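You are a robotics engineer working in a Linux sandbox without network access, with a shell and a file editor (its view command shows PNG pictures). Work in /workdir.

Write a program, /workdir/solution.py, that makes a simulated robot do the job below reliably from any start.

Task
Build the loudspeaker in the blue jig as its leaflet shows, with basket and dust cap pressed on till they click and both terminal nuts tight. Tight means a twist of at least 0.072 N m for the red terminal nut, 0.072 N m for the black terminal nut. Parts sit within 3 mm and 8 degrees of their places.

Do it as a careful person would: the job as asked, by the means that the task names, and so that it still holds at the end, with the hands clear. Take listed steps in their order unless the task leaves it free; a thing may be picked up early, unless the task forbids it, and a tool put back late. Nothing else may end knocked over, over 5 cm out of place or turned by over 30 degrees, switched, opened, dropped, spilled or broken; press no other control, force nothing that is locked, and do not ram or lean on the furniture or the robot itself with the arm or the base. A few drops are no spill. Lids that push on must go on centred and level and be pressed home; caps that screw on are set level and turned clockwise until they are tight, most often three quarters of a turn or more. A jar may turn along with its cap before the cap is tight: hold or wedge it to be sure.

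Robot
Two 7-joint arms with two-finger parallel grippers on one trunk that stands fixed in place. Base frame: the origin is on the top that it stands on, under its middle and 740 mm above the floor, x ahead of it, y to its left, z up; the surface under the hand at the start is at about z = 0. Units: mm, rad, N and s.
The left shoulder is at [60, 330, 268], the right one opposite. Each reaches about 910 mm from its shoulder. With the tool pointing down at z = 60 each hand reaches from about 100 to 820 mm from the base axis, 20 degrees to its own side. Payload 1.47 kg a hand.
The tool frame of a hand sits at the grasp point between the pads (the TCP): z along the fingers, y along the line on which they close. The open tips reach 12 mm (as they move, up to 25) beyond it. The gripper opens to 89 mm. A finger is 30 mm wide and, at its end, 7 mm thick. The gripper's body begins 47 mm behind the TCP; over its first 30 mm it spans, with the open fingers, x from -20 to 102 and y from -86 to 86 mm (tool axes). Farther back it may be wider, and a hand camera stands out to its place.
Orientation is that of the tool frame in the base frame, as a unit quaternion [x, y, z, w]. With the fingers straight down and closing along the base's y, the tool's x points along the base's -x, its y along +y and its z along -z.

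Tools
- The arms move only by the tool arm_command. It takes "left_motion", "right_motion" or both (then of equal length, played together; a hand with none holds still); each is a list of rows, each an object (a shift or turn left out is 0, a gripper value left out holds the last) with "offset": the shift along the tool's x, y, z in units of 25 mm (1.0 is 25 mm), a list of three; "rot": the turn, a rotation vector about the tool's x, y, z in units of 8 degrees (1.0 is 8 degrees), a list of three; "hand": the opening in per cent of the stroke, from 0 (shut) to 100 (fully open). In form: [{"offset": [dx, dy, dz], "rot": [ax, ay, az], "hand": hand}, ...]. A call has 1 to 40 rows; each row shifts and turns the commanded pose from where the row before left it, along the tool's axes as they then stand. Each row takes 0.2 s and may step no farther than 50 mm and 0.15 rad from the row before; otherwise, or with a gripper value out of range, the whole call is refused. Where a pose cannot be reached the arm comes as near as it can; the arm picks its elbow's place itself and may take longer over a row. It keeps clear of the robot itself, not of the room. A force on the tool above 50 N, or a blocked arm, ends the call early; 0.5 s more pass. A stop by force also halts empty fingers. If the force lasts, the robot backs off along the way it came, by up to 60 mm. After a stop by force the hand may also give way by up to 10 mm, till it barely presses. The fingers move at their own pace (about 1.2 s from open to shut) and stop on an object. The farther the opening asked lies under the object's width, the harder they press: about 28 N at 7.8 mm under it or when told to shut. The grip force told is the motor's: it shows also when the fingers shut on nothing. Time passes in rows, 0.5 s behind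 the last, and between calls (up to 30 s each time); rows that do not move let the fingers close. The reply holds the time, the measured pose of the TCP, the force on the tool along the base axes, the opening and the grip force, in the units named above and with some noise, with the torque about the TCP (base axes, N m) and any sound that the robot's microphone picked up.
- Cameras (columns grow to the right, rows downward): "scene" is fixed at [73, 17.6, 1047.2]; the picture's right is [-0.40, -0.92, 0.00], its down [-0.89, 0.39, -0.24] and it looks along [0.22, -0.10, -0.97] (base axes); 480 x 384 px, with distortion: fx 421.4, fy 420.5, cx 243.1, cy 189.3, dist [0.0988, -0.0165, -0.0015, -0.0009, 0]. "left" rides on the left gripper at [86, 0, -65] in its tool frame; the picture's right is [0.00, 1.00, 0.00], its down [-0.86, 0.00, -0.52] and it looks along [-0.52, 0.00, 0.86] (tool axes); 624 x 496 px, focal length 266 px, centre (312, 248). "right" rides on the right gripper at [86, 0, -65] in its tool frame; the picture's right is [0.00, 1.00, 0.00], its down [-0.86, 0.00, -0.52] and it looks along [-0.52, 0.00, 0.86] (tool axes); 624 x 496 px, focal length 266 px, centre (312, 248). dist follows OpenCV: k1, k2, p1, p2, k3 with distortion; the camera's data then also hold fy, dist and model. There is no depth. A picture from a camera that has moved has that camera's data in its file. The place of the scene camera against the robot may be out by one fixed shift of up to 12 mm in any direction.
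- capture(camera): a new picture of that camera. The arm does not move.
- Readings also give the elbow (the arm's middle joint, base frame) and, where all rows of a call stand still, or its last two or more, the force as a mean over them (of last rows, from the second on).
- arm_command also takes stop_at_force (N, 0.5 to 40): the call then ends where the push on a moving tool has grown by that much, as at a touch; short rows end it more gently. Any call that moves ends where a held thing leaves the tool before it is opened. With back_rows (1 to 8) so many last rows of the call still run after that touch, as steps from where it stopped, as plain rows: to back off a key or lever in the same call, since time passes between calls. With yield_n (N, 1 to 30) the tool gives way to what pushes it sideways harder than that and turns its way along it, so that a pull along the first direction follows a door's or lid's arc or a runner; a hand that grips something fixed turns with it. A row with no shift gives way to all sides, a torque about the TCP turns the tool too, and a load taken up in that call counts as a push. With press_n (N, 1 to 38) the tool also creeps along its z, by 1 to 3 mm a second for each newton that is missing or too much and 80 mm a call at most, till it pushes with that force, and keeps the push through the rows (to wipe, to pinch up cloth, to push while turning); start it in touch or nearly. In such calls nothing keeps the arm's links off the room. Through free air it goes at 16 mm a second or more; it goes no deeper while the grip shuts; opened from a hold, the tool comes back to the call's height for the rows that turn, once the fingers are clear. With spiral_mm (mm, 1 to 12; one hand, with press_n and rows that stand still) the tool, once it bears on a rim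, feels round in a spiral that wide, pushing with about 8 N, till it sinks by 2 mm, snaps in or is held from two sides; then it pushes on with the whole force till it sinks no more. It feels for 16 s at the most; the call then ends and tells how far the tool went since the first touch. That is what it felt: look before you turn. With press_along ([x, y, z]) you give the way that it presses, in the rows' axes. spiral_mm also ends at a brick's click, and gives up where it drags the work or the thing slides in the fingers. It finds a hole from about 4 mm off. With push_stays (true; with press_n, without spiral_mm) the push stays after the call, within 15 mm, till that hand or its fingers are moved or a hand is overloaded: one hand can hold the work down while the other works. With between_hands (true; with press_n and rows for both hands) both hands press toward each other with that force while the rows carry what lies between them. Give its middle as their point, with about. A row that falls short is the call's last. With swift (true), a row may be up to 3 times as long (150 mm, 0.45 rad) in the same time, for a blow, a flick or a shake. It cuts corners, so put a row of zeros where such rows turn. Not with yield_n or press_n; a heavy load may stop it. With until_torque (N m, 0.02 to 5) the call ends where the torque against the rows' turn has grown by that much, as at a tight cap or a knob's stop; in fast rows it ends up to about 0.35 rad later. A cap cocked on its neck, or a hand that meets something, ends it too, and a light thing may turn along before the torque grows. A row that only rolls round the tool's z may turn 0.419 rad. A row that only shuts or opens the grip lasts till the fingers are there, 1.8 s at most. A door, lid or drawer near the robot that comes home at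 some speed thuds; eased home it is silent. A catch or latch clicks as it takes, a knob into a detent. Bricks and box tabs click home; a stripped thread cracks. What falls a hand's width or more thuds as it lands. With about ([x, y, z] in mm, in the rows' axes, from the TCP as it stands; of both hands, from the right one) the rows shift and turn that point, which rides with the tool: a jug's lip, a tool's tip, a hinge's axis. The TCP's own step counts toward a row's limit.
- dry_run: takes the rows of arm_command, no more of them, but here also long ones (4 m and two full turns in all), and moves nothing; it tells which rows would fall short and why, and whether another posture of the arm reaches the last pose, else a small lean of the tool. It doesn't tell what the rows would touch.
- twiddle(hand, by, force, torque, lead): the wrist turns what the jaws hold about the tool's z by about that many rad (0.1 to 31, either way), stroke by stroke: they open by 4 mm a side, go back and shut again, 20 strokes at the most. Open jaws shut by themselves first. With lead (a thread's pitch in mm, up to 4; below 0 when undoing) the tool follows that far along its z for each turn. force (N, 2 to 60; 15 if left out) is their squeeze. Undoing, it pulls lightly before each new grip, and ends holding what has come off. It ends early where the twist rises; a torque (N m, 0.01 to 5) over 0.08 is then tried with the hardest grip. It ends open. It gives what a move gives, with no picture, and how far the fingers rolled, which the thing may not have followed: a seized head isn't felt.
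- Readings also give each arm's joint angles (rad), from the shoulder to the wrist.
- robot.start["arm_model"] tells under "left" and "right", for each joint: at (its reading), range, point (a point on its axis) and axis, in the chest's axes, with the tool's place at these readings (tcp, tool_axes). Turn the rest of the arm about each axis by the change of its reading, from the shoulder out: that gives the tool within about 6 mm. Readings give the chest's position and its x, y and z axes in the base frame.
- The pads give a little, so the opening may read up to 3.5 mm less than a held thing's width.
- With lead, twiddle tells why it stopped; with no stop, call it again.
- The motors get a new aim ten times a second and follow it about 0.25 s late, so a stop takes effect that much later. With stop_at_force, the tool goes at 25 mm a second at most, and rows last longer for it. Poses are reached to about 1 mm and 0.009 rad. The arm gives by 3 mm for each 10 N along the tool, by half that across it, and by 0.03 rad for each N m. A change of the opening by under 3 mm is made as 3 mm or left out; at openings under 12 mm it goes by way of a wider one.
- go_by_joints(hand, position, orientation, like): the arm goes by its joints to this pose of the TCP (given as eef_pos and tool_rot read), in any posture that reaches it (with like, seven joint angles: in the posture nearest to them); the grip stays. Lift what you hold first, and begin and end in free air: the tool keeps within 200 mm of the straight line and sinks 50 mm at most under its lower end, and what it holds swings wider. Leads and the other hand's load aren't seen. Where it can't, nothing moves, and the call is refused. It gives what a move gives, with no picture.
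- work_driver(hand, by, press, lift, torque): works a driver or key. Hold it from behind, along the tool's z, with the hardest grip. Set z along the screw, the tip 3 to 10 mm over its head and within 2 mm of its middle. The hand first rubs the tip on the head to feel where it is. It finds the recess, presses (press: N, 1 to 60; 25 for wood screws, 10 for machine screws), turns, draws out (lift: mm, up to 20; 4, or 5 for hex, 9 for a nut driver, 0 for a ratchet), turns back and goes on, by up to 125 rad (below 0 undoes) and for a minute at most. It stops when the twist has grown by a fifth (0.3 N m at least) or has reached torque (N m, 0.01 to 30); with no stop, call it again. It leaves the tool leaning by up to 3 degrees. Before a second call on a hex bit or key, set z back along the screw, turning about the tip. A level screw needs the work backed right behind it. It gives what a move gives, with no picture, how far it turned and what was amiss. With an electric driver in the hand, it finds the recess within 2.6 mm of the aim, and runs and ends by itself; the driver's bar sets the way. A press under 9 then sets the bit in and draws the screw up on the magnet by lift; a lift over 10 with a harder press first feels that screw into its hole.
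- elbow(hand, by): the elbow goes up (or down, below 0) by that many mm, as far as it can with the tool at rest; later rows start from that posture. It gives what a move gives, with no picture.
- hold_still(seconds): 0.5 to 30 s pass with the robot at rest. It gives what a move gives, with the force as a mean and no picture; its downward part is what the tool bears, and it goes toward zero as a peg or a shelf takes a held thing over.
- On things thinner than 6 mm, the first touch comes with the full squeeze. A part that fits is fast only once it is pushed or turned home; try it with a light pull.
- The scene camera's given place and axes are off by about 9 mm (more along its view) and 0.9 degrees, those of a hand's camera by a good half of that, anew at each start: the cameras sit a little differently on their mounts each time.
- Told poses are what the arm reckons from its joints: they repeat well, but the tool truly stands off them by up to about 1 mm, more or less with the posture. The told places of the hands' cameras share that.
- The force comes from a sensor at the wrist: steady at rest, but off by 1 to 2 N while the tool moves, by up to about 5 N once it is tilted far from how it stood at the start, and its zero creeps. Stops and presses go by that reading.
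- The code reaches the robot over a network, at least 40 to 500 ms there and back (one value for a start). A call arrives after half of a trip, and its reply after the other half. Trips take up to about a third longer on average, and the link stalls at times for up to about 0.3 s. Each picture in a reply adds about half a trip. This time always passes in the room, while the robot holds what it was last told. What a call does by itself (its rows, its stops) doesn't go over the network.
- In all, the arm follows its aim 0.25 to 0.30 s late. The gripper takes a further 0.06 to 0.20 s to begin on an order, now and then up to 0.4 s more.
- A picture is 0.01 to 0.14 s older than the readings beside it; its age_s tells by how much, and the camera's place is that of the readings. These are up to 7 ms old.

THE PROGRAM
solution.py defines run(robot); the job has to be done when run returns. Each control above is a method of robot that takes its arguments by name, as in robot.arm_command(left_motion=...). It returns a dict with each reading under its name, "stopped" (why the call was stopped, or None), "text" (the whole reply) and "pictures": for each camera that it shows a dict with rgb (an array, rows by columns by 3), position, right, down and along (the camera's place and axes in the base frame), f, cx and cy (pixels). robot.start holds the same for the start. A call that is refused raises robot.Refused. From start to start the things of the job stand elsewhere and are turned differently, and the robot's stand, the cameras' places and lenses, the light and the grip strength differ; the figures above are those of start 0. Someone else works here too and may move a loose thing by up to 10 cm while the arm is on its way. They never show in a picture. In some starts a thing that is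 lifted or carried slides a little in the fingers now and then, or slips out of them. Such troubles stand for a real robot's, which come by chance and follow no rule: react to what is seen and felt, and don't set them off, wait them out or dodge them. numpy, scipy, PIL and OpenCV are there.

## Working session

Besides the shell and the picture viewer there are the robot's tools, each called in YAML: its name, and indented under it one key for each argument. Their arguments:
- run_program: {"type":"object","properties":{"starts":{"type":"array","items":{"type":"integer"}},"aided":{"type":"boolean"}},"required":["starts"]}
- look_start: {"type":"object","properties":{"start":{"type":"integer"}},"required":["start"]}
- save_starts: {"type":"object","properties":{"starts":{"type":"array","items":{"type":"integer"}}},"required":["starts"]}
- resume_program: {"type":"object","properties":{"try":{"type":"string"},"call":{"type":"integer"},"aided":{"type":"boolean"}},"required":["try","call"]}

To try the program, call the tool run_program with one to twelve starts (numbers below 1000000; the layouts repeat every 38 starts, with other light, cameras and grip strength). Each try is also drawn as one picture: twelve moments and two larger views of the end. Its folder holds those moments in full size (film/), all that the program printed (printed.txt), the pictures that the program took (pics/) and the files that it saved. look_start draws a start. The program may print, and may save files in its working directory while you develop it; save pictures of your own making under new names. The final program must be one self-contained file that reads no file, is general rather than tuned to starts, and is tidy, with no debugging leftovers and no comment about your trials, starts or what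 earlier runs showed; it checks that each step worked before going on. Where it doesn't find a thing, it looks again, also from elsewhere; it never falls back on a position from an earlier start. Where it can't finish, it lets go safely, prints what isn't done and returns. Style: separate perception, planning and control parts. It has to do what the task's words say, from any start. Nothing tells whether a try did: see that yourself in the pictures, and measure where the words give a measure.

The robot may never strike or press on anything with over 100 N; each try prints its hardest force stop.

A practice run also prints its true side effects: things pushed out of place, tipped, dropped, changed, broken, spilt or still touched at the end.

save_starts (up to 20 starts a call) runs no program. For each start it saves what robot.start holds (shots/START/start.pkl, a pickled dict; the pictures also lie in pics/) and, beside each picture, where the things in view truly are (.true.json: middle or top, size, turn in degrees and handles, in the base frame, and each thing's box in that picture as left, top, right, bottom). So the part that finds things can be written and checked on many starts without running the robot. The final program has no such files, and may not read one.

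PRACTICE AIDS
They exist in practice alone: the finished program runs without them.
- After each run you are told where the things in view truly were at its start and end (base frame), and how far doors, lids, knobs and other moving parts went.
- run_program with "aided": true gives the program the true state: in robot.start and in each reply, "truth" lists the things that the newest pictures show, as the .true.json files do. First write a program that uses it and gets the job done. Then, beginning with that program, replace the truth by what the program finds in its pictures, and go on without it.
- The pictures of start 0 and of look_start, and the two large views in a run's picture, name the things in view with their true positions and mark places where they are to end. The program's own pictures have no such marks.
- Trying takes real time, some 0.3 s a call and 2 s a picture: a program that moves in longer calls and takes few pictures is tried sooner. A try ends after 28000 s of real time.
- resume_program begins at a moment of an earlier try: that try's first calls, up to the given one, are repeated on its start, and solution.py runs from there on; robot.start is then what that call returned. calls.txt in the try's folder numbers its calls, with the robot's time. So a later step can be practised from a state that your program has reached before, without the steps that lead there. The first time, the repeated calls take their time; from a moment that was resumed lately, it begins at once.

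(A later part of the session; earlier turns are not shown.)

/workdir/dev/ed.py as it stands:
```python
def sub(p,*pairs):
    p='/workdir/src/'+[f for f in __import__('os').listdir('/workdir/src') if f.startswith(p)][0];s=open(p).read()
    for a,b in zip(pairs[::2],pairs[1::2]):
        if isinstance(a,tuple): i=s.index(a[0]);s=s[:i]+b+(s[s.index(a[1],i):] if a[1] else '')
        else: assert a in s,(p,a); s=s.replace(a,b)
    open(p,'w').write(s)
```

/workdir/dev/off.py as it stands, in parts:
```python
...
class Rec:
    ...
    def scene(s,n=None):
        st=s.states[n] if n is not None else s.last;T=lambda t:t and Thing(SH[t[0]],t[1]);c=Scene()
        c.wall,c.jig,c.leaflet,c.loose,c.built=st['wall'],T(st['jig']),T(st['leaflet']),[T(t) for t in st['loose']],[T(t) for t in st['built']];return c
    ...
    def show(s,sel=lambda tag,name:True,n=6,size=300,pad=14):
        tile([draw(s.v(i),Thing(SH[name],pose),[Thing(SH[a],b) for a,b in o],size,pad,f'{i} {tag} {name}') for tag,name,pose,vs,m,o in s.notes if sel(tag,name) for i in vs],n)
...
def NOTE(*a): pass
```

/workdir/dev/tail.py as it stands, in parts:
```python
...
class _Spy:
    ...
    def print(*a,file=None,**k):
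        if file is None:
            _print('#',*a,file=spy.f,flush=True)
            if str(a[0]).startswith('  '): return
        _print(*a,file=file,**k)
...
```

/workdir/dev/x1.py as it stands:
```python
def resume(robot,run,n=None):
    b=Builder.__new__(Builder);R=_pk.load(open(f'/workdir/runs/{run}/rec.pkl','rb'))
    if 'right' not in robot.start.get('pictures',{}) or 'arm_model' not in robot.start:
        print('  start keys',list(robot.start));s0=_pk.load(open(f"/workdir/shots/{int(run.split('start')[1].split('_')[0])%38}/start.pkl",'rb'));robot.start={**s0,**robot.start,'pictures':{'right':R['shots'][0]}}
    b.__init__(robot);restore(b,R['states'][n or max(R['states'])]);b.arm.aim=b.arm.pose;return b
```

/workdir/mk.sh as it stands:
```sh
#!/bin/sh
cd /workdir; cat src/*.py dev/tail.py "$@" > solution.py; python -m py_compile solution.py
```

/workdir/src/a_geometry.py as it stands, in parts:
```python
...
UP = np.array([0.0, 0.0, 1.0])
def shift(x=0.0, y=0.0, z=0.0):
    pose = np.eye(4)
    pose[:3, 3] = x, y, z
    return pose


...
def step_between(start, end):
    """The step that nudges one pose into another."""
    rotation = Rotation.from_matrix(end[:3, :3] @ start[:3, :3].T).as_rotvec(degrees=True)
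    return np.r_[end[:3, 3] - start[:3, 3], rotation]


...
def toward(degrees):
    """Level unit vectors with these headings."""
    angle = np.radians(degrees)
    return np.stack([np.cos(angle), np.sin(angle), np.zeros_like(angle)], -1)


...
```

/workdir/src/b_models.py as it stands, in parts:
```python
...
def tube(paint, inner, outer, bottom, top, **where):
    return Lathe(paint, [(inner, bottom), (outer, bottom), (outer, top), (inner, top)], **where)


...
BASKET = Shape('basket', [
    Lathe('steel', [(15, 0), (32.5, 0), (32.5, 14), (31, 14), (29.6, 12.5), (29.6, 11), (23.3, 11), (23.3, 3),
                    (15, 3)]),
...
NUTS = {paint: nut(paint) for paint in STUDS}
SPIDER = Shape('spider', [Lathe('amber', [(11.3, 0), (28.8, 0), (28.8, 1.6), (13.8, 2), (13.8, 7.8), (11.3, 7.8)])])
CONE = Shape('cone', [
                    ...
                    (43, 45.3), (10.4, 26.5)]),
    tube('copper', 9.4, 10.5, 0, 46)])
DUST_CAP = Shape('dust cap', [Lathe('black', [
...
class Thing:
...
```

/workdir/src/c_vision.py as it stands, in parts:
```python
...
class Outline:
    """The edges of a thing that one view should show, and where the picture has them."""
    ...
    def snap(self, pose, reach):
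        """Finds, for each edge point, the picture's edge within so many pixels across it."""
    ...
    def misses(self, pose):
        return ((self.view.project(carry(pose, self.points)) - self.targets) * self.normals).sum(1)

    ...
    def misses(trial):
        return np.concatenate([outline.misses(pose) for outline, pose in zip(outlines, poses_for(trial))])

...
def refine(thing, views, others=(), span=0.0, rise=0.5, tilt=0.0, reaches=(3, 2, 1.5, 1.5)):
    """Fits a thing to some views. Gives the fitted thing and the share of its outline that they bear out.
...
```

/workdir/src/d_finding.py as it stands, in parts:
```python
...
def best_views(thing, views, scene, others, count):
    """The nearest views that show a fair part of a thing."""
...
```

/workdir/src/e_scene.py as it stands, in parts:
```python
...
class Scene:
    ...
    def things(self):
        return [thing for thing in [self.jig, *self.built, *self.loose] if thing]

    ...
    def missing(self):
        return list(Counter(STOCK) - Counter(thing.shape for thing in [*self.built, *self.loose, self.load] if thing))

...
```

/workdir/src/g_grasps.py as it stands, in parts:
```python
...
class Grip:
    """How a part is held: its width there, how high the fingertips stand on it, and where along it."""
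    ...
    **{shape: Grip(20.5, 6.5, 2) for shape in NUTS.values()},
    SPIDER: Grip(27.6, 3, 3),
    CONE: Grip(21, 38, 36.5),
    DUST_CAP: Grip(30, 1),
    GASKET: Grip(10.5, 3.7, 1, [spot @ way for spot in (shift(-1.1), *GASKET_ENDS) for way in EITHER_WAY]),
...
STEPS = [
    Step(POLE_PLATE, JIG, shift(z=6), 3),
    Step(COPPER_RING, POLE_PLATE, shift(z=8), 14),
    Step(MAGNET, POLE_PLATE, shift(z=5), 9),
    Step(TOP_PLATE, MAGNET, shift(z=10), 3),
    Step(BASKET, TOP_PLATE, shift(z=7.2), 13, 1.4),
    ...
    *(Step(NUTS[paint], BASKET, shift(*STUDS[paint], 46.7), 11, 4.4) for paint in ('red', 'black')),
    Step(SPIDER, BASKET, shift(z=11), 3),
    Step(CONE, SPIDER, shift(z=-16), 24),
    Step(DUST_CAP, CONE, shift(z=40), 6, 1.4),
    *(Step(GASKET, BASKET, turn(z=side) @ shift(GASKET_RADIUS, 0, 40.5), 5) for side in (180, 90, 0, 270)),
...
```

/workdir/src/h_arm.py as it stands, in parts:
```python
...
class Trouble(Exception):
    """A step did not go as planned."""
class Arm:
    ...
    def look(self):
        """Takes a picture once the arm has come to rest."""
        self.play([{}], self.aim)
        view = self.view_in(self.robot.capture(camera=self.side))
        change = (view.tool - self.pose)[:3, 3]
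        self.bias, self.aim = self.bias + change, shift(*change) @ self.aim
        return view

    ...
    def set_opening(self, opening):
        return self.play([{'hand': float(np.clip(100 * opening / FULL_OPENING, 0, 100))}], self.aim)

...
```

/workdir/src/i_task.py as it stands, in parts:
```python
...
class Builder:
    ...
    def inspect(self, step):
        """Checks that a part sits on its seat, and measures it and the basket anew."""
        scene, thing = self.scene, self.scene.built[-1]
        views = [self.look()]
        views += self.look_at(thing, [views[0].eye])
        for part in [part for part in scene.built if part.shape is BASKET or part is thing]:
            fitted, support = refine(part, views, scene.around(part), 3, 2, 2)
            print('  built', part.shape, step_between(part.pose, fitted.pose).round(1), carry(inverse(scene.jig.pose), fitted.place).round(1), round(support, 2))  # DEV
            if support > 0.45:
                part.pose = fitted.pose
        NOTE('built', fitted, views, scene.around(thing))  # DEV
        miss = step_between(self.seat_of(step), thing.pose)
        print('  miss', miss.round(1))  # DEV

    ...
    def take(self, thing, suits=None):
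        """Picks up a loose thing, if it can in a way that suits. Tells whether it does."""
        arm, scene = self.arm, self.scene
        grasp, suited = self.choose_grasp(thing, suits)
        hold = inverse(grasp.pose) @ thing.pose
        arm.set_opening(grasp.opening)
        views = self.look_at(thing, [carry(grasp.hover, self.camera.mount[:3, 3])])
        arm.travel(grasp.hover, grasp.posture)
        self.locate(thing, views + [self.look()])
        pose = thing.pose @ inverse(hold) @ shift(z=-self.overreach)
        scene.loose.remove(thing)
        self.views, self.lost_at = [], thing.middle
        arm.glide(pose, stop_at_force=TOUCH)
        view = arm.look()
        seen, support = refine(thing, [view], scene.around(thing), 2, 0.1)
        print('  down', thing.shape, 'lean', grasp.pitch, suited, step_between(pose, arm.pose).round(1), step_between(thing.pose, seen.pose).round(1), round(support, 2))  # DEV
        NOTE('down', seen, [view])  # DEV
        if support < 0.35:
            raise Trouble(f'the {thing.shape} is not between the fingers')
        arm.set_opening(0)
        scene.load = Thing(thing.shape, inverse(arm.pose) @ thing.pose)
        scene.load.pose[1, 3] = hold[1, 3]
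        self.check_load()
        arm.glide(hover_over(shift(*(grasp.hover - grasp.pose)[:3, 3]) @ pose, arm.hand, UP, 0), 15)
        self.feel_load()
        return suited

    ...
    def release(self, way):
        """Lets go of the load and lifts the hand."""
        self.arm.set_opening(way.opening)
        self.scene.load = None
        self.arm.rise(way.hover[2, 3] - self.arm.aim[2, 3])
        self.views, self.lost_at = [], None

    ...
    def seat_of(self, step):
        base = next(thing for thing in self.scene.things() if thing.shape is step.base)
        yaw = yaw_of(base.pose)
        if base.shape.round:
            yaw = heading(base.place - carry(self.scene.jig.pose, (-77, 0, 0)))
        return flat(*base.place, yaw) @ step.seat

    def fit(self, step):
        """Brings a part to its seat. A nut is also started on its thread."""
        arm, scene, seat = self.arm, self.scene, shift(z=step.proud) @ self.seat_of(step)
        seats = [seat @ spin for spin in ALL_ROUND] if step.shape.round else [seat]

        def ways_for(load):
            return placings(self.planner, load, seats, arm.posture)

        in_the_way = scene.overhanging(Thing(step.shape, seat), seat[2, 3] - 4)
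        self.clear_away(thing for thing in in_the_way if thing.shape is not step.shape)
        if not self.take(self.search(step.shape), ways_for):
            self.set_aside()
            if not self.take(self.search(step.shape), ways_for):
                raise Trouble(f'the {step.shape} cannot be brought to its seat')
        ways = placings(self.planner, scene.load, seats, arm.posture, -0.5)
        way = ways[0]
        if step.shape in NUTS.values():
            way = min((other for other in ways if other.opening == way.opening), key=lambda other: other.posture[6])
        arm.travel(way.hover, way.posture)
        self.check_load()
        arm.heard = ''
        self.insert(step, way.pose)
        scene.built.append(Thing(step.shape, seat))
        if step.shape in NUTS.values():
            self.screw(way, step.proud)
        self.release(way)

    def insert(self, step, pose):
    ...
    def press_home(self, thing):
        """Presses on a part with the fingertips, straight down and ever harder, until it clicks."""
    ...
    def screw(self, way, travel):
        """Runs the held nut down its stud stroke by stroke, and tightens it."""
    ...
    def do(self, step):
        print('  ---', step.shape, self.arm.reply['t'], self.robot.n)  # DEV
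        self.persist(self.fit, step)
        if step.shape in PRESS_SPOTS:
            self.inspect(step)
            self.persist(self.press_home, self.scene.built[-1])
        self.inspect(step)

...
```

resume_program:
  try: "015_start18"
  call: 304

```text
start 18: the program crashed; ended at 971 s after 276 calls; force stops 0; side effects: none; picture: runs/019_start18/film.png
truly, at the start (base frame, mm): pole plate middle [167.0, 25.0, 11.0], turned -144.0 degrees; copper ring middle [100.0, -170.0, 3.0], turned 75.0 degrees; ring magnet middle [301.0, 82.0, 6.0], turned 124.0 degrees; top plate middle [392.0, -56.0, 6.0], turned 114.0 degrees; red terminal collar middle [460.0, -349.0, 4.0], turned 14.0 degrees; black terminal collar middle [558.0, -487.0, 4.0], turned -44.0 degrees; yellow spider middle [417.0, -152.0, 4.0], turned 83.0 degrees; speaker cone middle [324.0, -391.0, 24.0], turned 167.0 degrees; gasket segment middle [181.0, -207.0, 5.0], turned 62.0 degrees; gasket segment middle [212.0, -361.0, 5.0], turned -119.0 degrees; gasket segment middle [412.0, -524.0, 5.0], turned 92.0 degrees; speaker basket middle [500.0, 93.0, 29.0], turned 103.0 degrees; red terminal nut middle [319.0, -142.0, 6.0], turned 153.0 degrees; black terminal nut middle [208.0, -87.0, 6.0], turned -21.0 degrees; dust cap middle [506.0, -206.0, 7.0], turned 108.0 degrees; cone stand middle [490.0, -480.0, 12.0], turned -90.0 degrees
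truly, at the end (base frame, mm): ring magnet middle [385.0, -235.0, 17.0], turned 76.0 degrees; top plate middle [385.0, -235.0, 26.0], turned 24.0 degrees; black terminal collar middle [307.0, -253.0, 71.0], turned -62.0 degrees; yellow spider middle [384.0, -234.0, 44.0], turned 81.0 degrees; speaker cone middle [385.0, -235.0, 47.0], turned 153.0 degrees; gasket segment middle [181.0, -207.0, 5.0], turned 62.0 degrees; gasket segment middle [212.0, -361.0, 5.0], turned -119.0 degrees; gasket segment middle [412.0, -524.0, 5.0], turned 92.0 degrees; speaker basket middle [371.0, -235.0, 57.0], turned -90.0 degrees; red terminal nut middle [307.0, -216.0, 81.0], turned -125.0 degrees; black terminal nut middle [306.0, -252.0, 81.0], turned 28.0 degrees; loudspeaker leaflet middle [639.0, -235.0, 133.0], turned -90.0 degrees; two-way speaker leaflet middle [639.0, 490.0, 133.0], turned -90.0 degrees; open speaker cabinet middle [360.0, 490.0, 49.0], turned -90.0 degrees; damping block middle [490.0, 370.0, 15.0], turned -90.0 degrees; square woofer middle [375.0, 340.0, 28.0], turned -90.0 degrees
red collar []
trouble: the dust cap is not between the fingers
trouble: the dust cap is not between the fingers
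trouble: the dust cap is not between the fingers
cpu 24
Traceback (most recent call last):
  File "solution.py", line 1820, in run
    try: (globals().get('experiment') or _run)(spy)
         ~~~~~~~~~~~~~~~~~~~~~~~~~~~~~~~~~~~~~^^^^^
  File "solution.py", line 1830, in experiment
    for step in STEPS[7:]: b.do(step)
                           ~~~~^^^^^^
  File "solution.py", line 1730, in do
    self.persist(self.fit, step)
    ~~~~~~~~~~~~^^^^^^^^^^^^^^^^
  File "solution.py", line 1745, in persist
    raise Trouble('too many tries failed')
<run_path>.Trouble: too many tries failed
```

```bash
cd /workdir && cat > pr <<'E'
#!/bin/sh
grep '^#' /workdir/runs/$1*/log.txt | sed -E 's/^# +//; s/ +/ /g; s/\[ /[/g; s/-0\. /0 /g; s/([0-9])\. /\1 /g; s/ \]/]/g; s/-0\.\]/0]/g; s/ 0 0 0\]/]/g' | cut -c1-${2:-170}
E
chmod +x pr; ./pr 019
```

```text
red collar []
--- red nut 443.3 0
locate red nut [0.1 0.3 0.1] [319.1 -140.5 -0.1] 1.0
down red nut lean 0 True [0.2 -0.2 0 -0.2 0 -0.2] [-0.1 -0.1 0] 0.88
load 20.3 [-0.3 -0.1 0] 0.98 [-1.6 -0.1 1.1 -0.1 -1.1 0] 0.98
load 20.3 [-0.2 -0.1 0] 0.94 [-2.2 -0.1 1.6 0.2 -0.9 0] 1.0
seat [0.2 0.2 0.4 0 -0.2 -0.2] [-1.2 -0.1 4.2] False
stroke 270 [-0.2 0.6 -0.3 -0.1 -0.1 89.8] [-0.9 -0.4 4] -0.01 False [-0.307 -0.691 0.806 2.848 0.623 0.911 1.255]
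stroke 270 [0.3 0.2 -1.3 -0.4 0.2 90.1] [0.8 -0.2 0.3] 0.01 False [-0.391 -0.742 0.892 2.838 0.696 0.955 1.192]
stroke 270 [0 0.4 -1.5 -0.1 0 89.9] [0.1 0.1 0.1] 0.01 False [-0.38 -0.735 0.881 2.841 0.693 0.948 1.197]
stroke 270 [-0.1 -0.1 -2.2 0 0.1 90.1] [0.3 0 0.2] 0.02 False [-0.387 -0.735 0.888 2.841 0.696 0.948 1.19]
stroke 270 [-0.2 0 -2.8 0.1 -0.1 90.1] [0.4 -0.3 0.2] 0.0 False [-0.38 -0.73 0.881 2.845 0.695 0.942 1.19]
stroke 270 [0.1 0.2 -3.6 0 -0.1 89.9] [0.1 -0.3 0.3] 0.01 False [-0.374 -0.721 0.876 2.845 0.688 0.932 1.203]
stroke 270 [-0.3 -0.2 -4.1 -0.4 -0.2 90] [-0.1 -0.4 0] -0.01 False [-0.374 -0.728 0.883 2.85 0.696 0.932 1.197]
stroke 270 [-0.4 0.1 -4.6 -0.1 -0.2 95.7] [0.2 -1.2 0.4] -0.07 True [-0.358 -0.712 0.866 2.85 0.677 0.922 1.11]
twists [0.02 0.09 0.11 0.12 0.16 0.19]
built basket [0 -2.1 -0.1 -0.2 -0.4 -2.2] [0.6 -1.6 28.1] 0.9
built red nut [-3.7 1.1 0.1 1 0.8 0] [-81.4 18.2 79.4] 0.55
miss [-4.4 0.2 4.6 1.1 0.8 2.2]
--- black nut 631.8 87
locate black nut [0.2 0 -0.2] [208.5 -84.9 -0.2] 1.0
down black nut lean 0 True [-0.5 -0.1 0.6 0 -0.3 0] [0.3 -0.2 0] 0.89
load 20.6 [-0.4 -0.1 0] 0.92 [-1.1 -0.1 0.7 -0.1 0.1 0] 0.95
load 20.6 [-0.2 -0.1 0] 0.86 [-2.1 0 1.5 -0.6 -0.7 0] 0.91
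seat [0.1 -0.2 0.1 -0.1 0 -0.2] [0.6 -0.4 0.9] True
stroke 270 [0.2 -0.6 -0.9 -0.3 -0.6 89.8] [0.8 0.1 0.2] 0.01 False [-0.452 -0.791 0.833 2.883 0.695 0.974 1.365]
stroke 270 [0 -0.6 -1.2 0 -0.2 89.9] [0.1 -2.4 0.4] 0.0 False [-0.529 -0.838 0.904 2.869 0.757 1.026 1.311]
stroke 270 [-0.2 -0.2 -1.2 -0.2 0.1 89.9] [0.8 -0.6 0.3] 0.01 False [-0.538 -0.85 0.918 2.868 0.766 1.035 1.307]
stroke 270 [-0.3 0.2 -2.4 -0.2 -0.2 90.2] [0.7 -0.3 0.2] 0.02 False [-0.524 -0.838 0.908 2.873 0.761 1.021 1.311]
stroke 270 [0 0 -2.6 -0.2 0.2 90.2] [0.7 -0.6 0] 0.0 False [-0.525 -0.833 0.911 2.869 0.756 1.019 1.312]
stroke 270 [0.2 0.6 -3.4 -0.3 -0.2 89.9] [-0.4 -0.7 0.4] -0.02 False [-0.525 -0.836 0.915 2.873 0.768 1.014 1.314]
stroke 270 [-0.3 -0.3 -4.1 0.1 -0.1 89.9] [0.6 -0.5 0.1] 0.0 False [-0.522 -0.822 0.906 2.875 0.756 1.009 1.316]
stroke 270 [-0.3 -0.1 -4.9 -0.2 0.1 93.5] [0.7 -1.5 0.2] -0.07 True [-0.517 -0.82 0.908 2.876 0.754 1.002 1.26]
twists [0.01 0.09 0.1 0.13 0.12 0.16 0.18]
built basket [-0.2 0 0.2 -0.2 0 -0.6] [0.4 -1.5 28.3] 0.9
built black nut [0.9 2.3 0.1 -0.4 0.1 0] [-76.9 -15.6 79.3] 0.59
miss [1.2 1.6 4.2 -0.4 0.1 0.6]
--- spider 820.5 176
locate spider [0.4 0.1 -0.2] [417.9 -150.4 -0.6] 0.9
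down spider lean 0 True [0.1 0 -0.5 -0.1 -0.1 -0.1] [-0.3 0.5 0] 0.63
load 28.0 [0.3 -0.1 0] 0.68 [-0.1 0.4 -0.1 -1.1 -1.6 0] 0.81
load 28.0 [0.4 -0.2 0] 0.64 [1.1 0 -1.3 -0.6 -0.5 0] 0.85
seat [0.5 0.9 -0.7 -0.1 -0.1 -0.1] [0.7 -0.7 0.8] True
built basket [0.5 0.5 -0.2 0 0 0.9] [0.9 -1 28.1] 0.86
built spider [0.2 2.2 1.3 -1.3 -1 0] [0.6 0.7 40.7] 0.83
miss [-0.3 1.7 1.6 -1.3 -1 -0.9]
--- cone 858.7 202
locate cone [-0.4 -0.4 0.1 -0.3 0.1 0] [324.5 -389.9 -0.7] 0.93
down cone lean 0 True [0.2 0 -0.1 0 0 -0.2] [-0.1 0.1 0.1] 0.82
load 22.0 [0.1 0 -0.1] 0.79 [0.1 0.2 -0.5 -0.3 -0.1 0] 0.83
load 22.0 [0.2 0 -0.1] 0.77 [0.1 0.2 -0.4 -0.3 -0.1 0] 0.81
seat [0.4 -0.6 21.5 0.1 -0.2 0.2] [0.8 -1.1 0.8] True
spiral [-0.3 -1.1 -2.1 -0.2 0.2 0.2] [0.4 -0.9 1.2] stopped in row 2 (right hand): it sank and bears again, or is held from two sides; the commanded pose is now the measu
built basket [-1.2 0.8 0.2 -0.2 0.2 0.5] [-0.3 -0.3 28.3] 0.82
built cone [-0.7 -0.8 -1.3 -0.3 0.2 0] [-0.1 -0.1 23.4] 0.9
miss [-0.7 -0.8 -1.3 -0.3 0.2 0]
--- dust cap 899.0 230
locate dust cap [-0.1 0 0.1] [506.8 -204 0.6] 1.0
down dust cap lean 0 True [-0.3 -0.3 0.5 0 -0.2 0] [0 0 0 0 0 0.] 0.0
trouble: the dust cap is not between the fingers
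found dust cap [507 -204 0.] 0 1.0
locate dust cap [0.2 0.1 0] [507 -204 0.5] 1.0
down dust cap lean 0 True [-0.1 -0.3 0.2 -0.1 0 -0.1] [0 0 0 0 0 0.] 0.0
trouble: the dust cap is not between the fingers
found dust cap [507 -204 0.] 0 1.0
locate dust cap [0.1 0.2 0.2] [506.8 -204.1 0.6] 1.0
down dust cap lean 0 True [0.1 0.3 0.2 -0.1 0 -0.3] [0 0 0 0 0 0.] 0.0
trouble: the dust cap is not between the fingers
```

```bash
cd /workdir && cat > /tmp/a.py <<'E'
exec(open('/workdir/dev/off.py').read())
R=Rec('019*');R.notes=R.notes[:-4];R.show(lambda t,n:t=='built' or t=='down' and 'nut' not in n or t=='load' and n in('spider','cone'),5)
E
python /tmp/a.py
```

```text
(no output)
```

View /workdir/v/a.jpg

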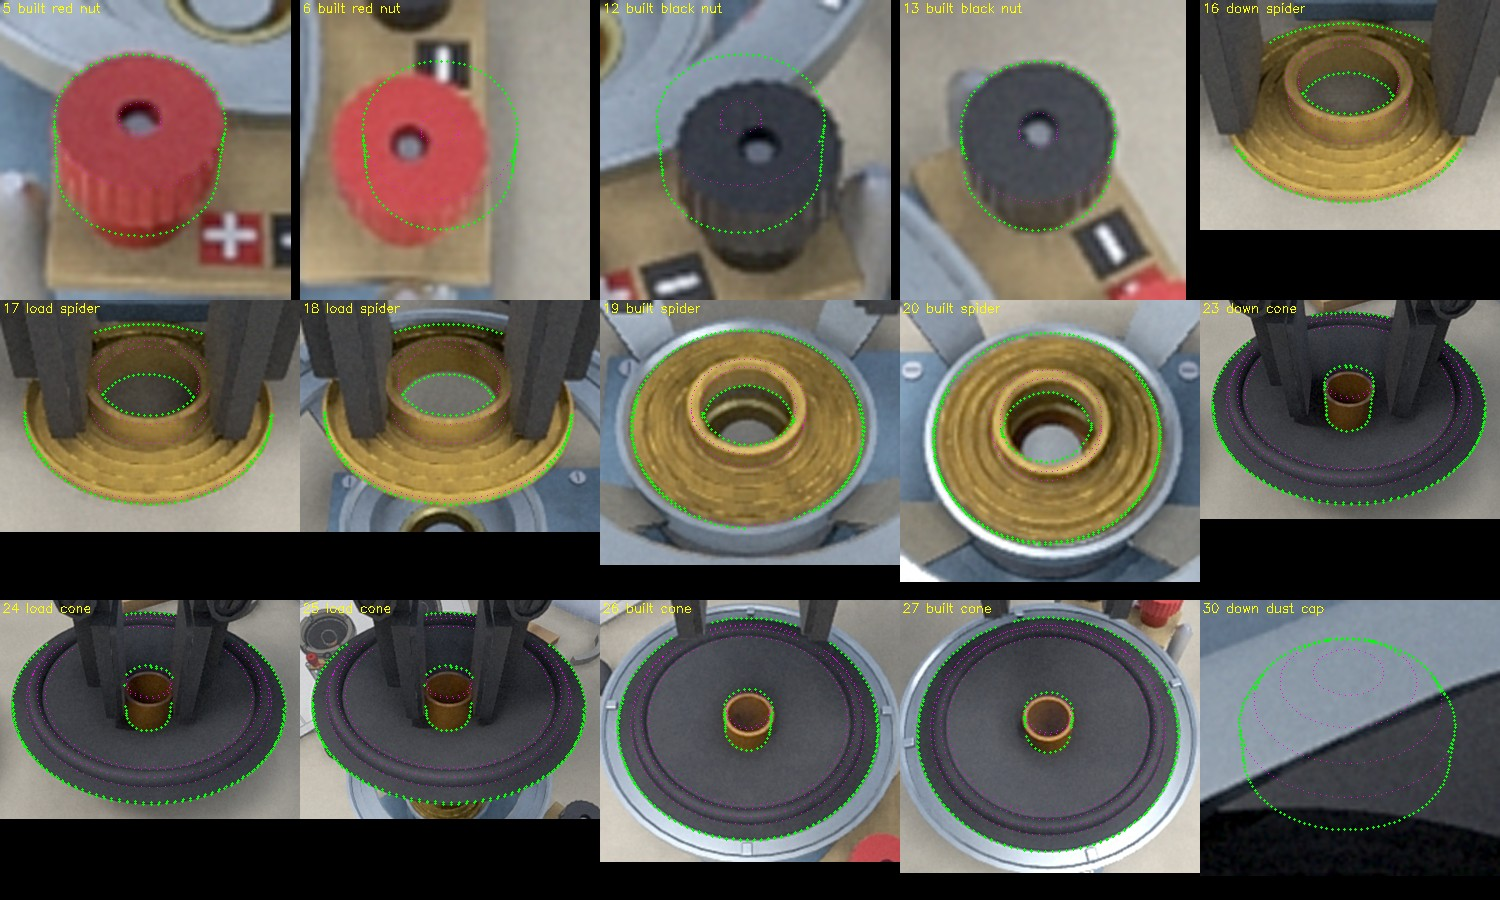

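```bash
cd /workdir && cat > /tmp/a.py <<'E'
exec(open('/workdir/dev/off.py').read())
R=Rec('019*')
def ring(V,poses,r,z):
    ang=np.arange(0,360,6.);O=[]
    for reach in (2.5,2,1.5,1.5):
        O=[Outline(v,r*toward(ang)+z*UP,toward(ang+90),np.ones(60)) for v in V]
        for o,p in zip(O,poses): o.snap(p,reach)
        def f(x):
            for o in O:o.points=x[0]*toward(ang)+x[1]*UP
            return np.concatenate([o.misses(p)*o.found for o,p in zip(O,poses)])
        s=least_squares(f,[r,z],loss='cauchy',f_scale=.4);r,z=s.x
    return round(r,2),round(z,2),round(np.mean((np.abs(s.fun)<.6)&(s.fun!=0)),2)
for name,gs in (('cone',[(11,44),(9.8,44),(11,43.5),(11,44.5),(56,45)]),('spider',[(14,7.5),(11.6,7.5),(28.8,1.6)])):
    V=[];P=[]
    for tag,n,pose,vs,m,o in R.notes:
        if n==name and tag in('built','locate','down'): V+=R.V(vs);P+=[pose]*len(vs)
    print(name,[ring(V,P,*g) for g in gs])
E
python /tmp/a.py | sed 's/np.float64//g'
```

```text
cone [((10.19), (43.48), (0.6)), ((10.18), (43.48), (0.6)), ((11.24), (42.24), (0.86)), ((10.18), (43.48), (0.6)), ((56.13), (45.17), (0.83))]
spider [((14.28), (8.41), (0.62)), ((11.64), (7.3), (0.61)), ((28.84), (1.71), (0.58))]
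```

```bash
cd /workdir && python - <<'E'
exec(open('dev/ed.py').read())
sub('b_',"tube('copper', 9.4, 10.5, 0, 46)","tube('copper', 9.8, 11, 0, 42.5)","(11.3, 0), (28.8, 0), (28.8, 1.6), (13.8, 2), (13.8, 7.8), (11.3, 7.8)","(11.5, 0), (28.8, 0), (28.8, 1.6), (14, 2), (14, 7.8), (11.5, 7.8)",
"(29.6, 12.5), (29.6, 11), (23.3, 11)","(29.6, 12.8), (29.6, 12), (23.3, 12)")
sub('g_',"Grip(27.6, 3, 3)","Grip(28, 3, 3)","Grip(21, 38, 36.5)","Grip(22, 37, 36)","DUST_CAP: Grip(30, 1)","DUST_CAP: Grip(30, 2)",
"shift(z=11), 3)","shift(z=12.2), 3)","shift(z=-16), 24","shift(z=-17.2), 24","shift(z=40), 6, 1.4","shift(z=37), 6, 1.4")
sub('i_',("        view = arm.look()\n        seen,","        arm.set_opening(0)\n        scene.load ="),'''        views = best_views(thing, [arm.look()], scene, scene.things(), 1)
        seen, support = refine(thing, views, scene.things(), 2, 0.1)
        print('  down', thing.shape, 'lean', grasp.pitch, suited, step_between(pose, arm.pose).round(1), step_between(thing.pose, seen.pose).round(1), round(support, 2))  # DEV
        NOTE('down', seen, views)  # DEV
        if views and support < 0.35:
            raise Trouble(f'the {thing.shape} is not between the fingers')
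''',"            self.screw(way, step.proud)\n        self.release(way)\n","""            self.screw(way, step.proud)
        self.release(way)
""","scene.built.append(Thing(step.shape, seat))","scene.built.append(Thing(step.shape, self.seat_of(step)))",
"            fitted, support = refine(part, views","            thing.pose = self.seat_of(step)\n            fitted, support = refine(part, views")
E
grep -B2 -e '--- dust' runs/019*/log.txt | cut -c1-60
cat > dev/x2.py <<'E'
def experiment(robot):
    b=resume(robot,'019_start18',230);print([t.shape for t in b.scene.built][-1],b.scene.missing())
    for s,t in zip(STEPS[7:9],b.scene.built[7:9]): t.pose=b.seat_of(s)
    for step in STEPS[11:]: b.do(step)
E
./mk.sh dev/x1.py dev/x2.py
```

```text
#   built cone [-0.7 -0.8 -1.3 -0.3  0.2  0. ] [-0.1 -0.1 23
#   miss [-0.7 -0.8 -1.3 -0.3  0.2  0. ]
#   --- dust cap 899.0 230
```

resume_program:
  try: "019_start18"
  call: 534

```text
start 18: the program ran to its end; ended at 1188 s after 214 calls; force stops 0; side effects: none; picture: runs/020_start18/film.png
truly, at the start (base frame, mm): pole plate middle [167.0, 25.0, 11.0], turned -144.0 degrees; copper ring middle [100.0, -170.0, 3.0], turned 75.0 degrees; ring magnet middle [301.0, 82.0, 6.0], turned 124.0 degrees; top plate middle [392.0, -56.0, 6.0], turned 114.0 degrees; red terminal collar middle [460.0, -349.0, 4.0], turned 14.0 degrees; black terminal collar middle [558.0, -487.0, 4.0], turned -44.0 degrees; yellow spider middle [417.0, -152.0, 4.0], turned 83.0 degrees; speaker cone middle [324.0, -391.0, 24.0], turned 167.0 degrees; gasket segment middle [181.0, -207.0, 5.0], turned 62.0 degrees; gasket segment middle [212.0, -361.0, 5.0], turned -119.0 degrees; gasket segment middle [412.0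, -524.0, 5.0], turned 92.0 degrees; speaker basket middle [500.0, 93.0, 29.0], turned 103.0 degrees; red terminal nut middle [319.0, -142.0, 6.0], turned 153.0 degrees; black terminal nut middle [208.0, -87.0, 6.0], turned -21.0 degrees; dust cap middle [506.0, -206.0, 7.0], turned 108.0 degrees; cone stand middle [490.0, -480.0, 12.0], turned -90.0 degrees
truly, at the end (base frame, mm): ring magnet middle [385.0, -235.0, 17.0], turned 76.0 degrees; top plate middle [385.0, -235.0, 26.0], turned 24.0 degrees; red terminal collar middle [307.0, -217.0, 71.0], turned -14.0 degrees; black terminal collar middle [307.0, -253.0, 71.0], turned -62.0 degrees; yellow spider middle [385.0, -235.0, 44.0], turned 82.0 degrees; speaker cone middle [385.0, -236.0, 47.0], turned 153.0 degrees; gasket segment middle [435.0, -235.0, 73.0], turned -89.0 degrees; gasket segment middle [385.0, -186.0, 73.0], turned 0.0 degrees; gasket segment middle [336.0, -235.0, 73.0], turned 91.0 degrees; gasket segment middle [385.0, -285.0, 73.0], turned -180.0 degrees; speaker basket middle [372.0, -235.0, 57.0], turned -90.0 degrees; red terminal nut middle [307.0, -217.0, 81.0], turned -125.0 degrees; black terminal nut middle [307.0, -253.0, 81.0], turned 29.0 degrees; dust cap middle [386.0, -236.0, 68.0], turned 78.0 degrees; cone stand middle [490.0, -480.0, 12.0], turned -90.0 degrees; loudspeaker leaflet middle [639.0, -235.0, 133.0], turned -90.0 degrees
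cone []
cpu 18
```

```bash
cd /workdir && ./pr 020;  cat > /tmp/a.py <<'E'
exec(open('/workdir/dev/off.py').read())
R=Rec('020*');R.show(lambda t,n:t=='built' or t=='down',5)
E
python /tmp/a.py
```

```text
cone []
--- dust cap 899.1 0
locate dust cap [-0.1 -0.1 0] [506.8 -204.1 0.6] 1.0
down dust cap lean 0 True [0.1 -0.1 -0.4 0 0 -0.1] [0 0 0 0 0 0.] 0.0
load 29.0 [-1.2 0.7 0] 0.21 [-3.3 -2.1 0 1.9 0.9 0] 0.22
load 29.0 [0.5 0.1 0] 0.95 [1.4 0.1 -0.7 -0.3 -0.5 0] 0.96
seat [0.4 -0.3 -0.6 0.1 0.1 0.2] [0.4 -1 2.7] False
built basket [-0.3 0.1 0 0.3 0 -0.1] [-0.6 -0.1 28.3] 0.85
built dust cap [-0.6 -1.2 -0.5 1.2 -1.1 0] [-0.7 -1.4 59.9] 0.66
miss [-0.6 -1.2 -0.5 1.2 -1.1 0]
press [0.3 0.1 -3.5 0.1 0 0.1] [-0.8 -0.2 3.3] 0.0 snap
built basket [0.1 0 -0.1 -0.1 0.1 0] [-0.4 -0.1 28.2] 0.86
built dust cap [0.3 0 0.2 -1.5 1.9 0] [0.1 -0.1 60.6] 0.75
miss [0.3 0 0.2 -1.5 1.9 0]
--- gasket segment 944.6 36
locate gasket segment [0 0.3 -0.1 0 0 -0.1] [217.9 -362.3 -0.4] 0.85
down gasket segment lean 26 False [0.2 0.3 -0.1 0 0.3 0.2] [0.2 0.1 0] 0.89
load 9.4 [1 -0.3 -0.5 -0.6 0 -1.2] 0.74 [0.1 0.1 0.3 -0.3 -1 -1] 0.91
load 9.4 [-1.3 1.2 0.7 0.7 0 1.5] 0.84 [0 -0.1 0.4 -0.2 -0.8 -1] 0.95
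aside [296 -426 30.] [0 0.4 -0.7 -0.1 0 0] [0.5 -0.5 0.6]
locate gasket segment [0.2 -0.2 -0.3] [318.2 -394.7 -0.3] 0.89
down gasket segment lean 0 True [-0.7 0.7 0.7 0.3 0 -0.1] [0.2 0.4 0 0 0 0.1] 0.96
load 9.4 [0.2 -0.3 0 0 0 -1] 0.86 [-2.7 1.2 0.4 -0.8 -1.6 1.4] 0.85
load 9.4 [0.4 -0.5 0 0 0 -1.2] 0.91 [0.6 -0.2 -0.7 0.3 0.6 -0.7] 0.9
seat [0 0.1 -1.1 0 0 0.2] [0.6 -0.5 0.4] False
built basket [0.1 0.2 0.2 0.6 -0.2 0.1] [-0.3 0.1 28.4] 0.89
built gasket segment [-0.2 -0.2 -0.1 0.3 -0.1 0.6] [-56.4 0.2 68.7] 0.79
miss [-0.2 -0.2 -0.1 0.3 -0.1 0.6]
--- gasket segment 1014.0 84
locate gasket segment [0.1 1 0.1 0 0 0.1] [176.2 -203 -0.2] 0.77
down gasket segment lean 10 False [-0.5 -0.4 0.3 -0.1 0.1 -0.2] [0.2 0.3 0 0 0 -0.1] 0.86
load 10.8 [-1.7 -2.2 0.3 0.7 0 4] 0.82 [-2.5 -2.1 0.5 -0.3 -0.6 3.9] 0.86
load 10.8 [-1.2 -1.7 0.2 0.2 0 1] 0.61 [-0.9 -1.4 -1 -0.3 -0.5 2.7] 0.69
aside [217 -111 28.] [0.1 0.2 -0.5 0.1 0.1 0] [0.7 -0.8 0.8]
locate gasket segment [-0.4 -2.3 -0.2 0 0 -3.7] [245.6 -132.8 -0.2] 0.9
down gasket segment lean 0 True [0.4 0.2 -0.1 0 0.3 0] [1.1 -0.1 0 0 0 0.9] 0.87
load 10.1 [-2 1.6 0 0 0 -3.5] 0.76 [-0.2 0.2 0 0.6 -1.1 -1.3] 0.83
load 10.1 [0.3 0.2 0 0 0 -0.6] 0.9 [-0.3 0.9 -0.3 -1.3 -2 -3.7] 0.93
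seat [0.1 0.3 -0.6 0.2 0 -0.1] [0.5 -0.5 3.2] False
built basket [0.1 -0.4 -0.3 -0.6 0.2 0.4] [-0.2 -0.3 28.1] 0.92
built gasket segment [0.4 0.7 -0.6 0.8 -0.4 -0.2] [0 56.3 68] 0.79
miss [0.4 0.7 -0.6 0.8 -0.4 -0.2]
--- gasket segment 1077.6 132
locate gasket segment [0.2 -1 -0.6 0 0 -0.3] [274.2 -535 -0.3] 0.78
down gasket segment lean 0 False [-0.6 0.6 0.2 0 0 0.3] [0 0 0 0 0 0.] 0.0
load 9.4 [0 0 0] 0.0 [0 0 0] 0.0
load 9.4 [0 0 0 0 0 0.] 0.0 [0 0 0 0 0 0.] 0.0
aside [309 -499 29.] [0.1 -0.1 -0.1 0 0.1 0] [1 -0.6 0.6]
locate gasket segment [-0.2 0 -0.2 0 0 -0.8] [269.8 -502.5 -0.2] 0.88
down gasket segment lean 0 True [-0.4 0.4 0.3 0 -0.1 -0.1] [0.3 -0.1 0 0 0 0.3] 0.86
load 11.9 [0.2 0.1 0 0 0 -1.2] 0.8 [-0.1 0.2 0.5 -0.6 0 -1.6] 0.8
load 11.9 [0.4 0.1 0 0 0 -1.2] 0.96 [1 0.1 -0.8 0.1 0.3 -0.8] 0.95
seat [0.3 -0.1 -0.3 -0.1 0 -0.2] [0.3 -0.8 2.4] False
built basket [0.4 0.2 0.2 0.3 -0.3 -0.2] [0.1 -0.1 28.2] 0.87
built gasket segment [-0.3 0.3 0.2 0 -1.1 0.8] [55.7 0.2 68.9] 0.89
miss [-0.3 0.3 0.2 0 -1.1 0.8]
--- gasket segment 1152.9 185
locate gasket segment [-0.8 -0.2 -0.4 0 0 -0.1] [406.7 -523.2 -0.5] 0.86
down gasket segment lean 0 True [-0.1 0.3 -0.2 0 0.2 0.1] [0.1 0.6 0] 0.84
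load 11.9 [0.4 -0.1 0 0 0 -0.1] 0.82 [0.3 -0.2 0.1 0.3 -0.1 0] 0.82
load 11.9 [0.4 -0.1 0] 0.96 [0.4 -0.1 0.1 0.4 0.1 0.1] 0.96
seat [-0.1 -0.1 -0.4 0 -0.2 -0.2] [0.6 -1 1.5] False
built basket [-0.1 -0.4 0.2 -0.3 -0.3 0.1] [0 -0.6 28.4] 0.89
built gasket segment [-0.5 0.5 0.3 0.1 -0.2 0.3] [-0.4 -55.9 69.2] 0.88
miss [-0.5 0.5 0.3 0.1 -0.2 0.3]
```

View /workdir/v/a.jpg

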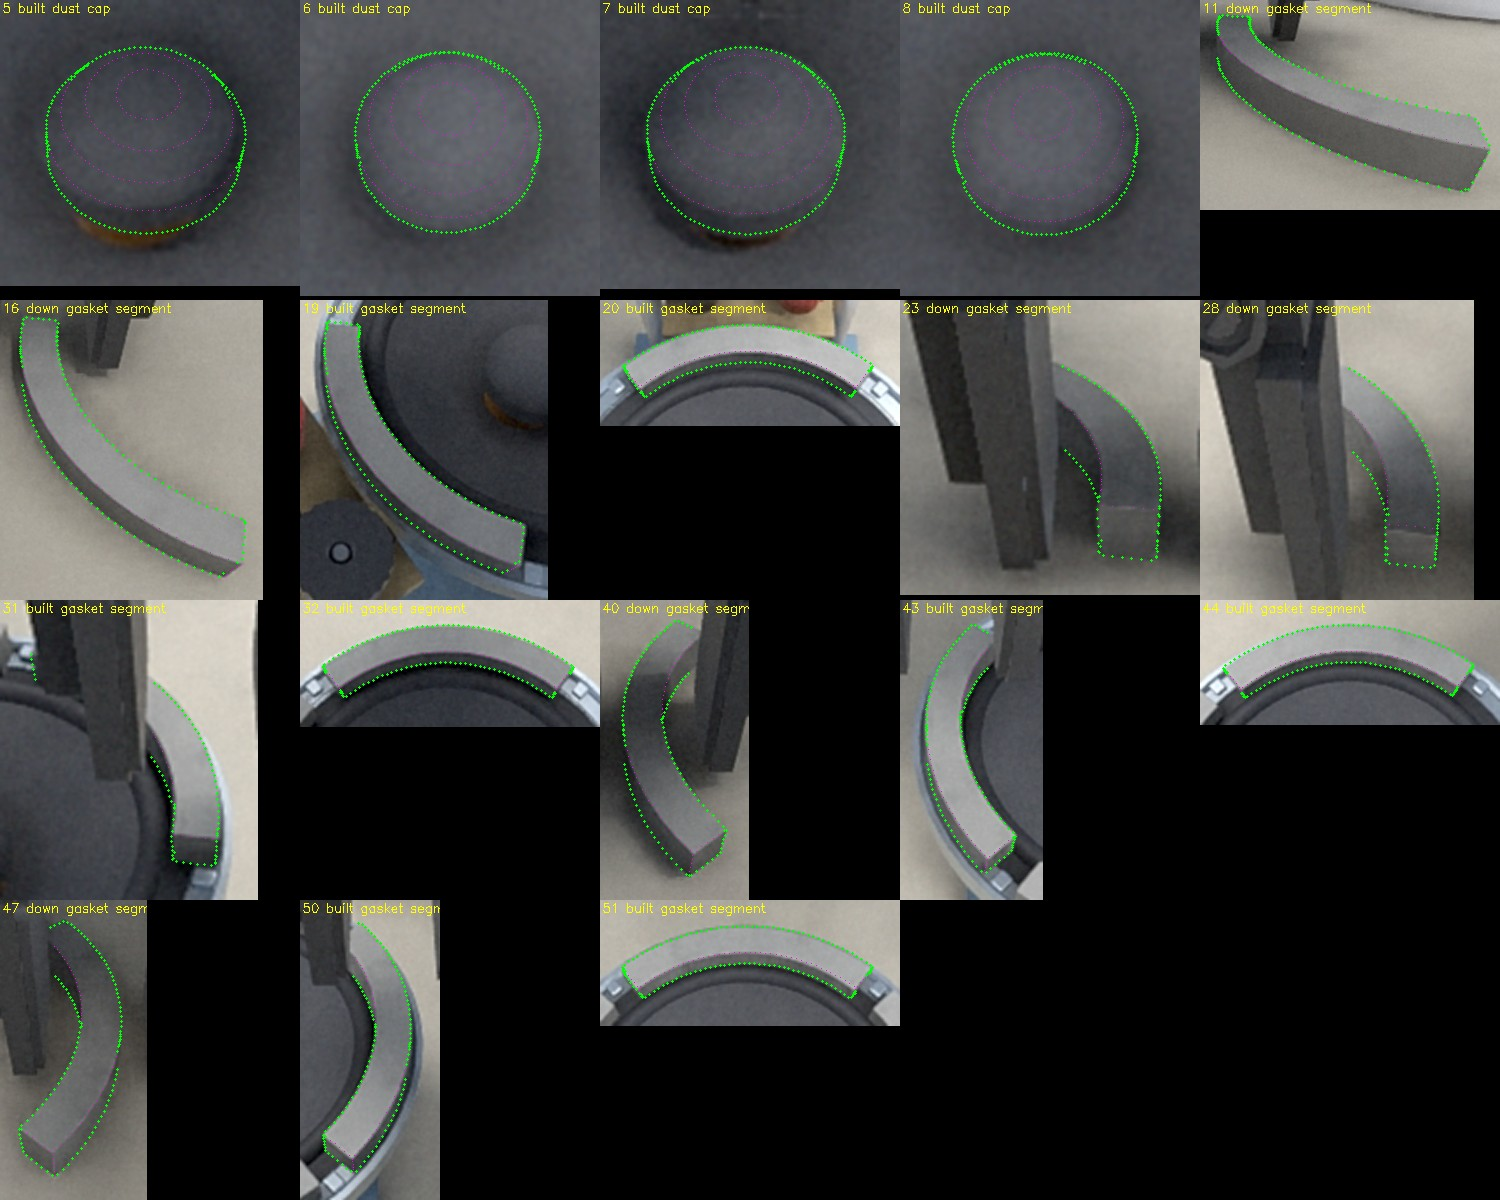

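```bash
cd /workdir && grep -n heard runs/020*/log.txt runs/019*/log.txt | cut -c1-330
```

```text
runs/020_start18/log.txt:27:20 arm_command {'right_motion': (1, {'hand': 41.62})} -> 928.0 [386.0, -234.4, 87.5] [0.7, -0.7, 0.2] [0.11, 0.09, 0.0] 36.8 0.1 [0.298, -0.18, -0.014, 2.691, -0.002, 0.63, -2.335] ["right joints allow a turn about the tool's z of: [6.109, -0.698]", 'heard: snap']
```

View /workdir/runs/020_start18/film.png

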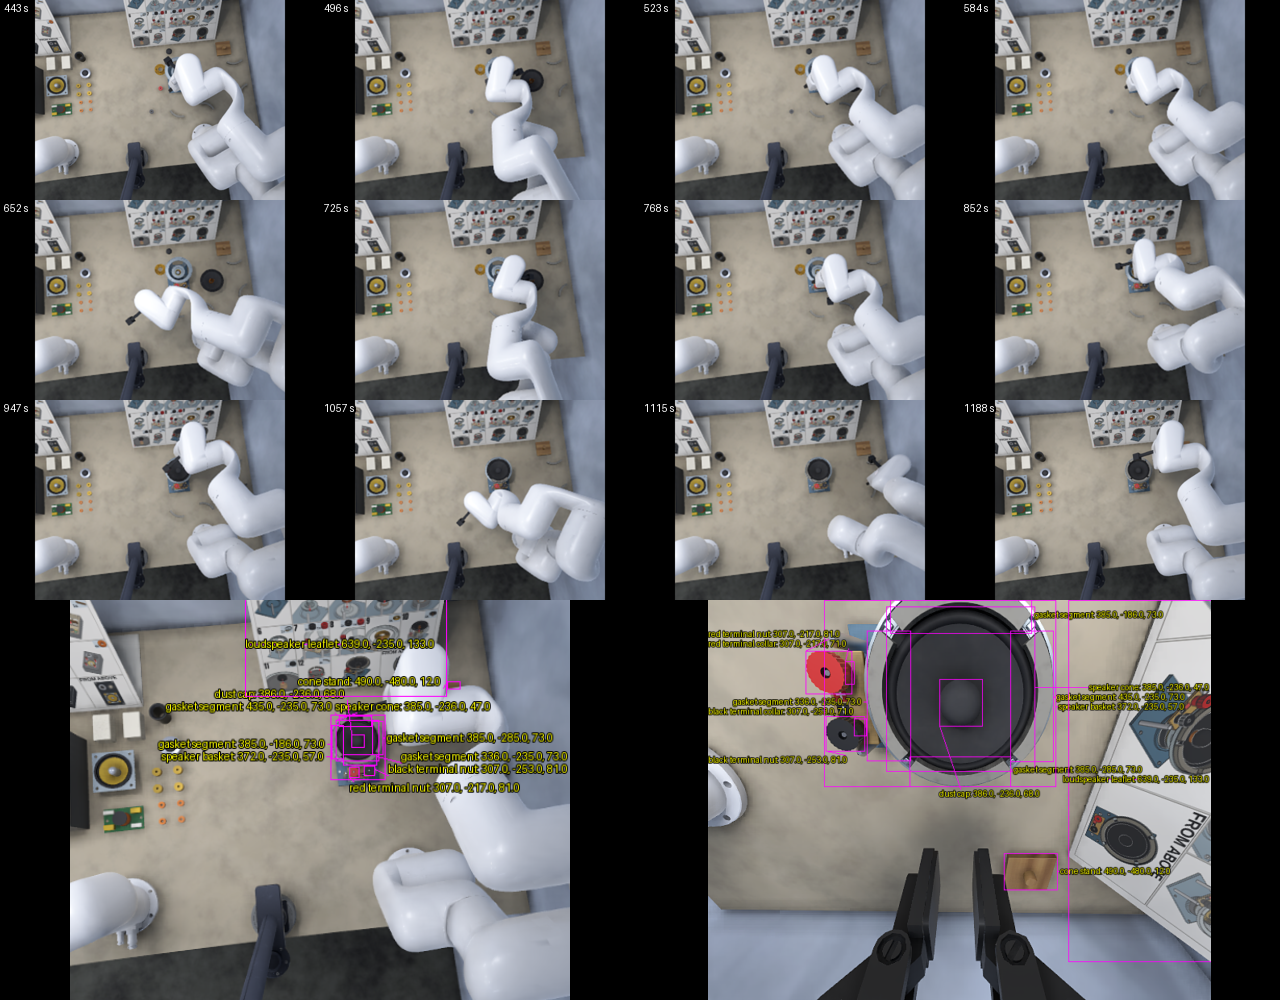

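```bash
cd /workdir && cat > dev/x2.py <<'E'
def experiment(robot):
    b=resume(robot,'020_start18');b.arm.heard=''
    try: b.press_home(b.scene.built[11])
    except Trouble as e: print(e)
E
./mk.sh dev/x1.py dev/x2.py; tail -1 runs/020*/calls.txt; ./lg 020 17 21
```

```text
748 1188.4 s capture
#   load 29.0 [ 0.5  0.1 -0.   0.  -0.  -0. ] 0.95 [ 1.4  0.1 -0.7 -0.3 -0.5 -0. ] 0.96
18 ac {(1,{[-0.004,0.011,1.014],}),'stop_at_force': 5.0} -> 924.6 [385.3,-234.7,99.3] [0.7,-0.7,0.4] [0.11,0.09,-0.02] 29.7 28.1 []
19 ac {(8,{[0.0,0.0,0.058],}),'stop_at_force': 5.0} -> 926.8 [386.2,-234.6,88.4] [0.4,-1.0,2.7] [0.13,0.13,-0.01] 30.1 27.3 []
#   seat [ 0.4 -1.   2.7] False
20 ac {(1,{'hand': 41.62})} -> 928.0 [386.0,-234.4,87.5] [0.7,-0.7,0.2] [0.11,0.09,0.0] 36.8 0.1 ['heard: snap']
21 ac {(3,{[0.0,0.0,-0.487],})} -> 929.2 [385.2,-234.8,123.9] [0.7,-0.7,0.1] [0.11,0.1,0.0] 36.8 0.0 []
```

resume_program:
  try: "020_start18"
  call: 748

```text
start 18: the program ran to its end; ended at 1219 s after 24 calls; force stops 0; side effects: none; picture: runs/021_start18/film.png
truly, at the start (base frame, mm): pole plate middle [167.0, 25.0, 11.0], turned -144.0 degrees; copper ring middle [100.0, -170.0, 3.0], turned 75.0 degrees; ring magnet middle [301.0, 82.0, 6.0], turned 124.0 degrees; top plate middle [392.0, -56.0, 6.0], turned 114.0 degrees; red terminal collar middle [460.0, -349.0, 4.0], turned 14.0 degrees; black terminal collar middle [558.0, -487.0, 4.0], turned -44.0 degrees; yellow spider middle [417.0, -152.0, 4.0], turned 83.0 degrees; speaker cone middle [324.0, -391.0, 24.0], turned 167.0 degrees; gasket segment middle [181.0, -207.0, 5.0], turned 62.0 degrees; gasket segment middle [212.0, -361.0, 5.0], turned -119.0 degrees; gasket segment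 middle [412.0, -524.0, 5.0], turned 92.0 degrees; speaker basket middle [500.0, 93.0, 29.0], turned 103.0 degrees; red terminal nut middle [319.0, -142.0, 6.0], turned 153.0 degrees; black terminal nut middle [208.0, -87.0, 6.0], turned -21.0 degrees; dust cap middle [506.0, -206.0, 7.0], turned 108.0 degrees; cone stand middle [490.0, -480.0, 12.0], turned -90.0 degrees
truly, at the end (base frame, mm): pole plate middle [385.0, -235.0, 17.0], turned 156.0 degrees; ring magnet middle [385.0, -235.0, 17.0], turned 76.0 degrees; top plate middle [385.0, -235.0, 26.0], turned 24.0 degrees; red terminal collar middle [307.0, -217.0, 71.0], turned -15.0 degrees; black terminal collar middle [307.0, -253.0, 71.0], turned -62.0 degrees; yellow spider middle [385.0, -235.0, 44.0], turned 82.0 degrees; speaker cone middle [385.0, -236.0, 47.0], turned 153.0 degrees; gasket segment middle [434.0, -235.0, 73.0], turned -89.0 degrees; gasket segment middle [384.0, -185.0, 73.0], turned 1.0 degrees; gasket segment middle [336.0, -234.0, 73.0], turned 88.0 degrees; gasket segment middle [385.0, -285.0, 73.0], turned -180.0 degrees; speaker basket middle [372.0, -235.0, 57.0], turned -90.0 degrees; red terminal nut middle [307.0, -217.0, 81.0], turned -125.0 degrees; black terminal nut middle [307.0, -253.0, 81.0], turned 28.0 degrees; dust cap middle [385.0, -236.0, 68.0], turned 78.0 degrees; loudspeaker leaflet middle [639.0, -235.0, 133.0], turned -90.0 degrees
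the dust cap did not click
cpu 1
```

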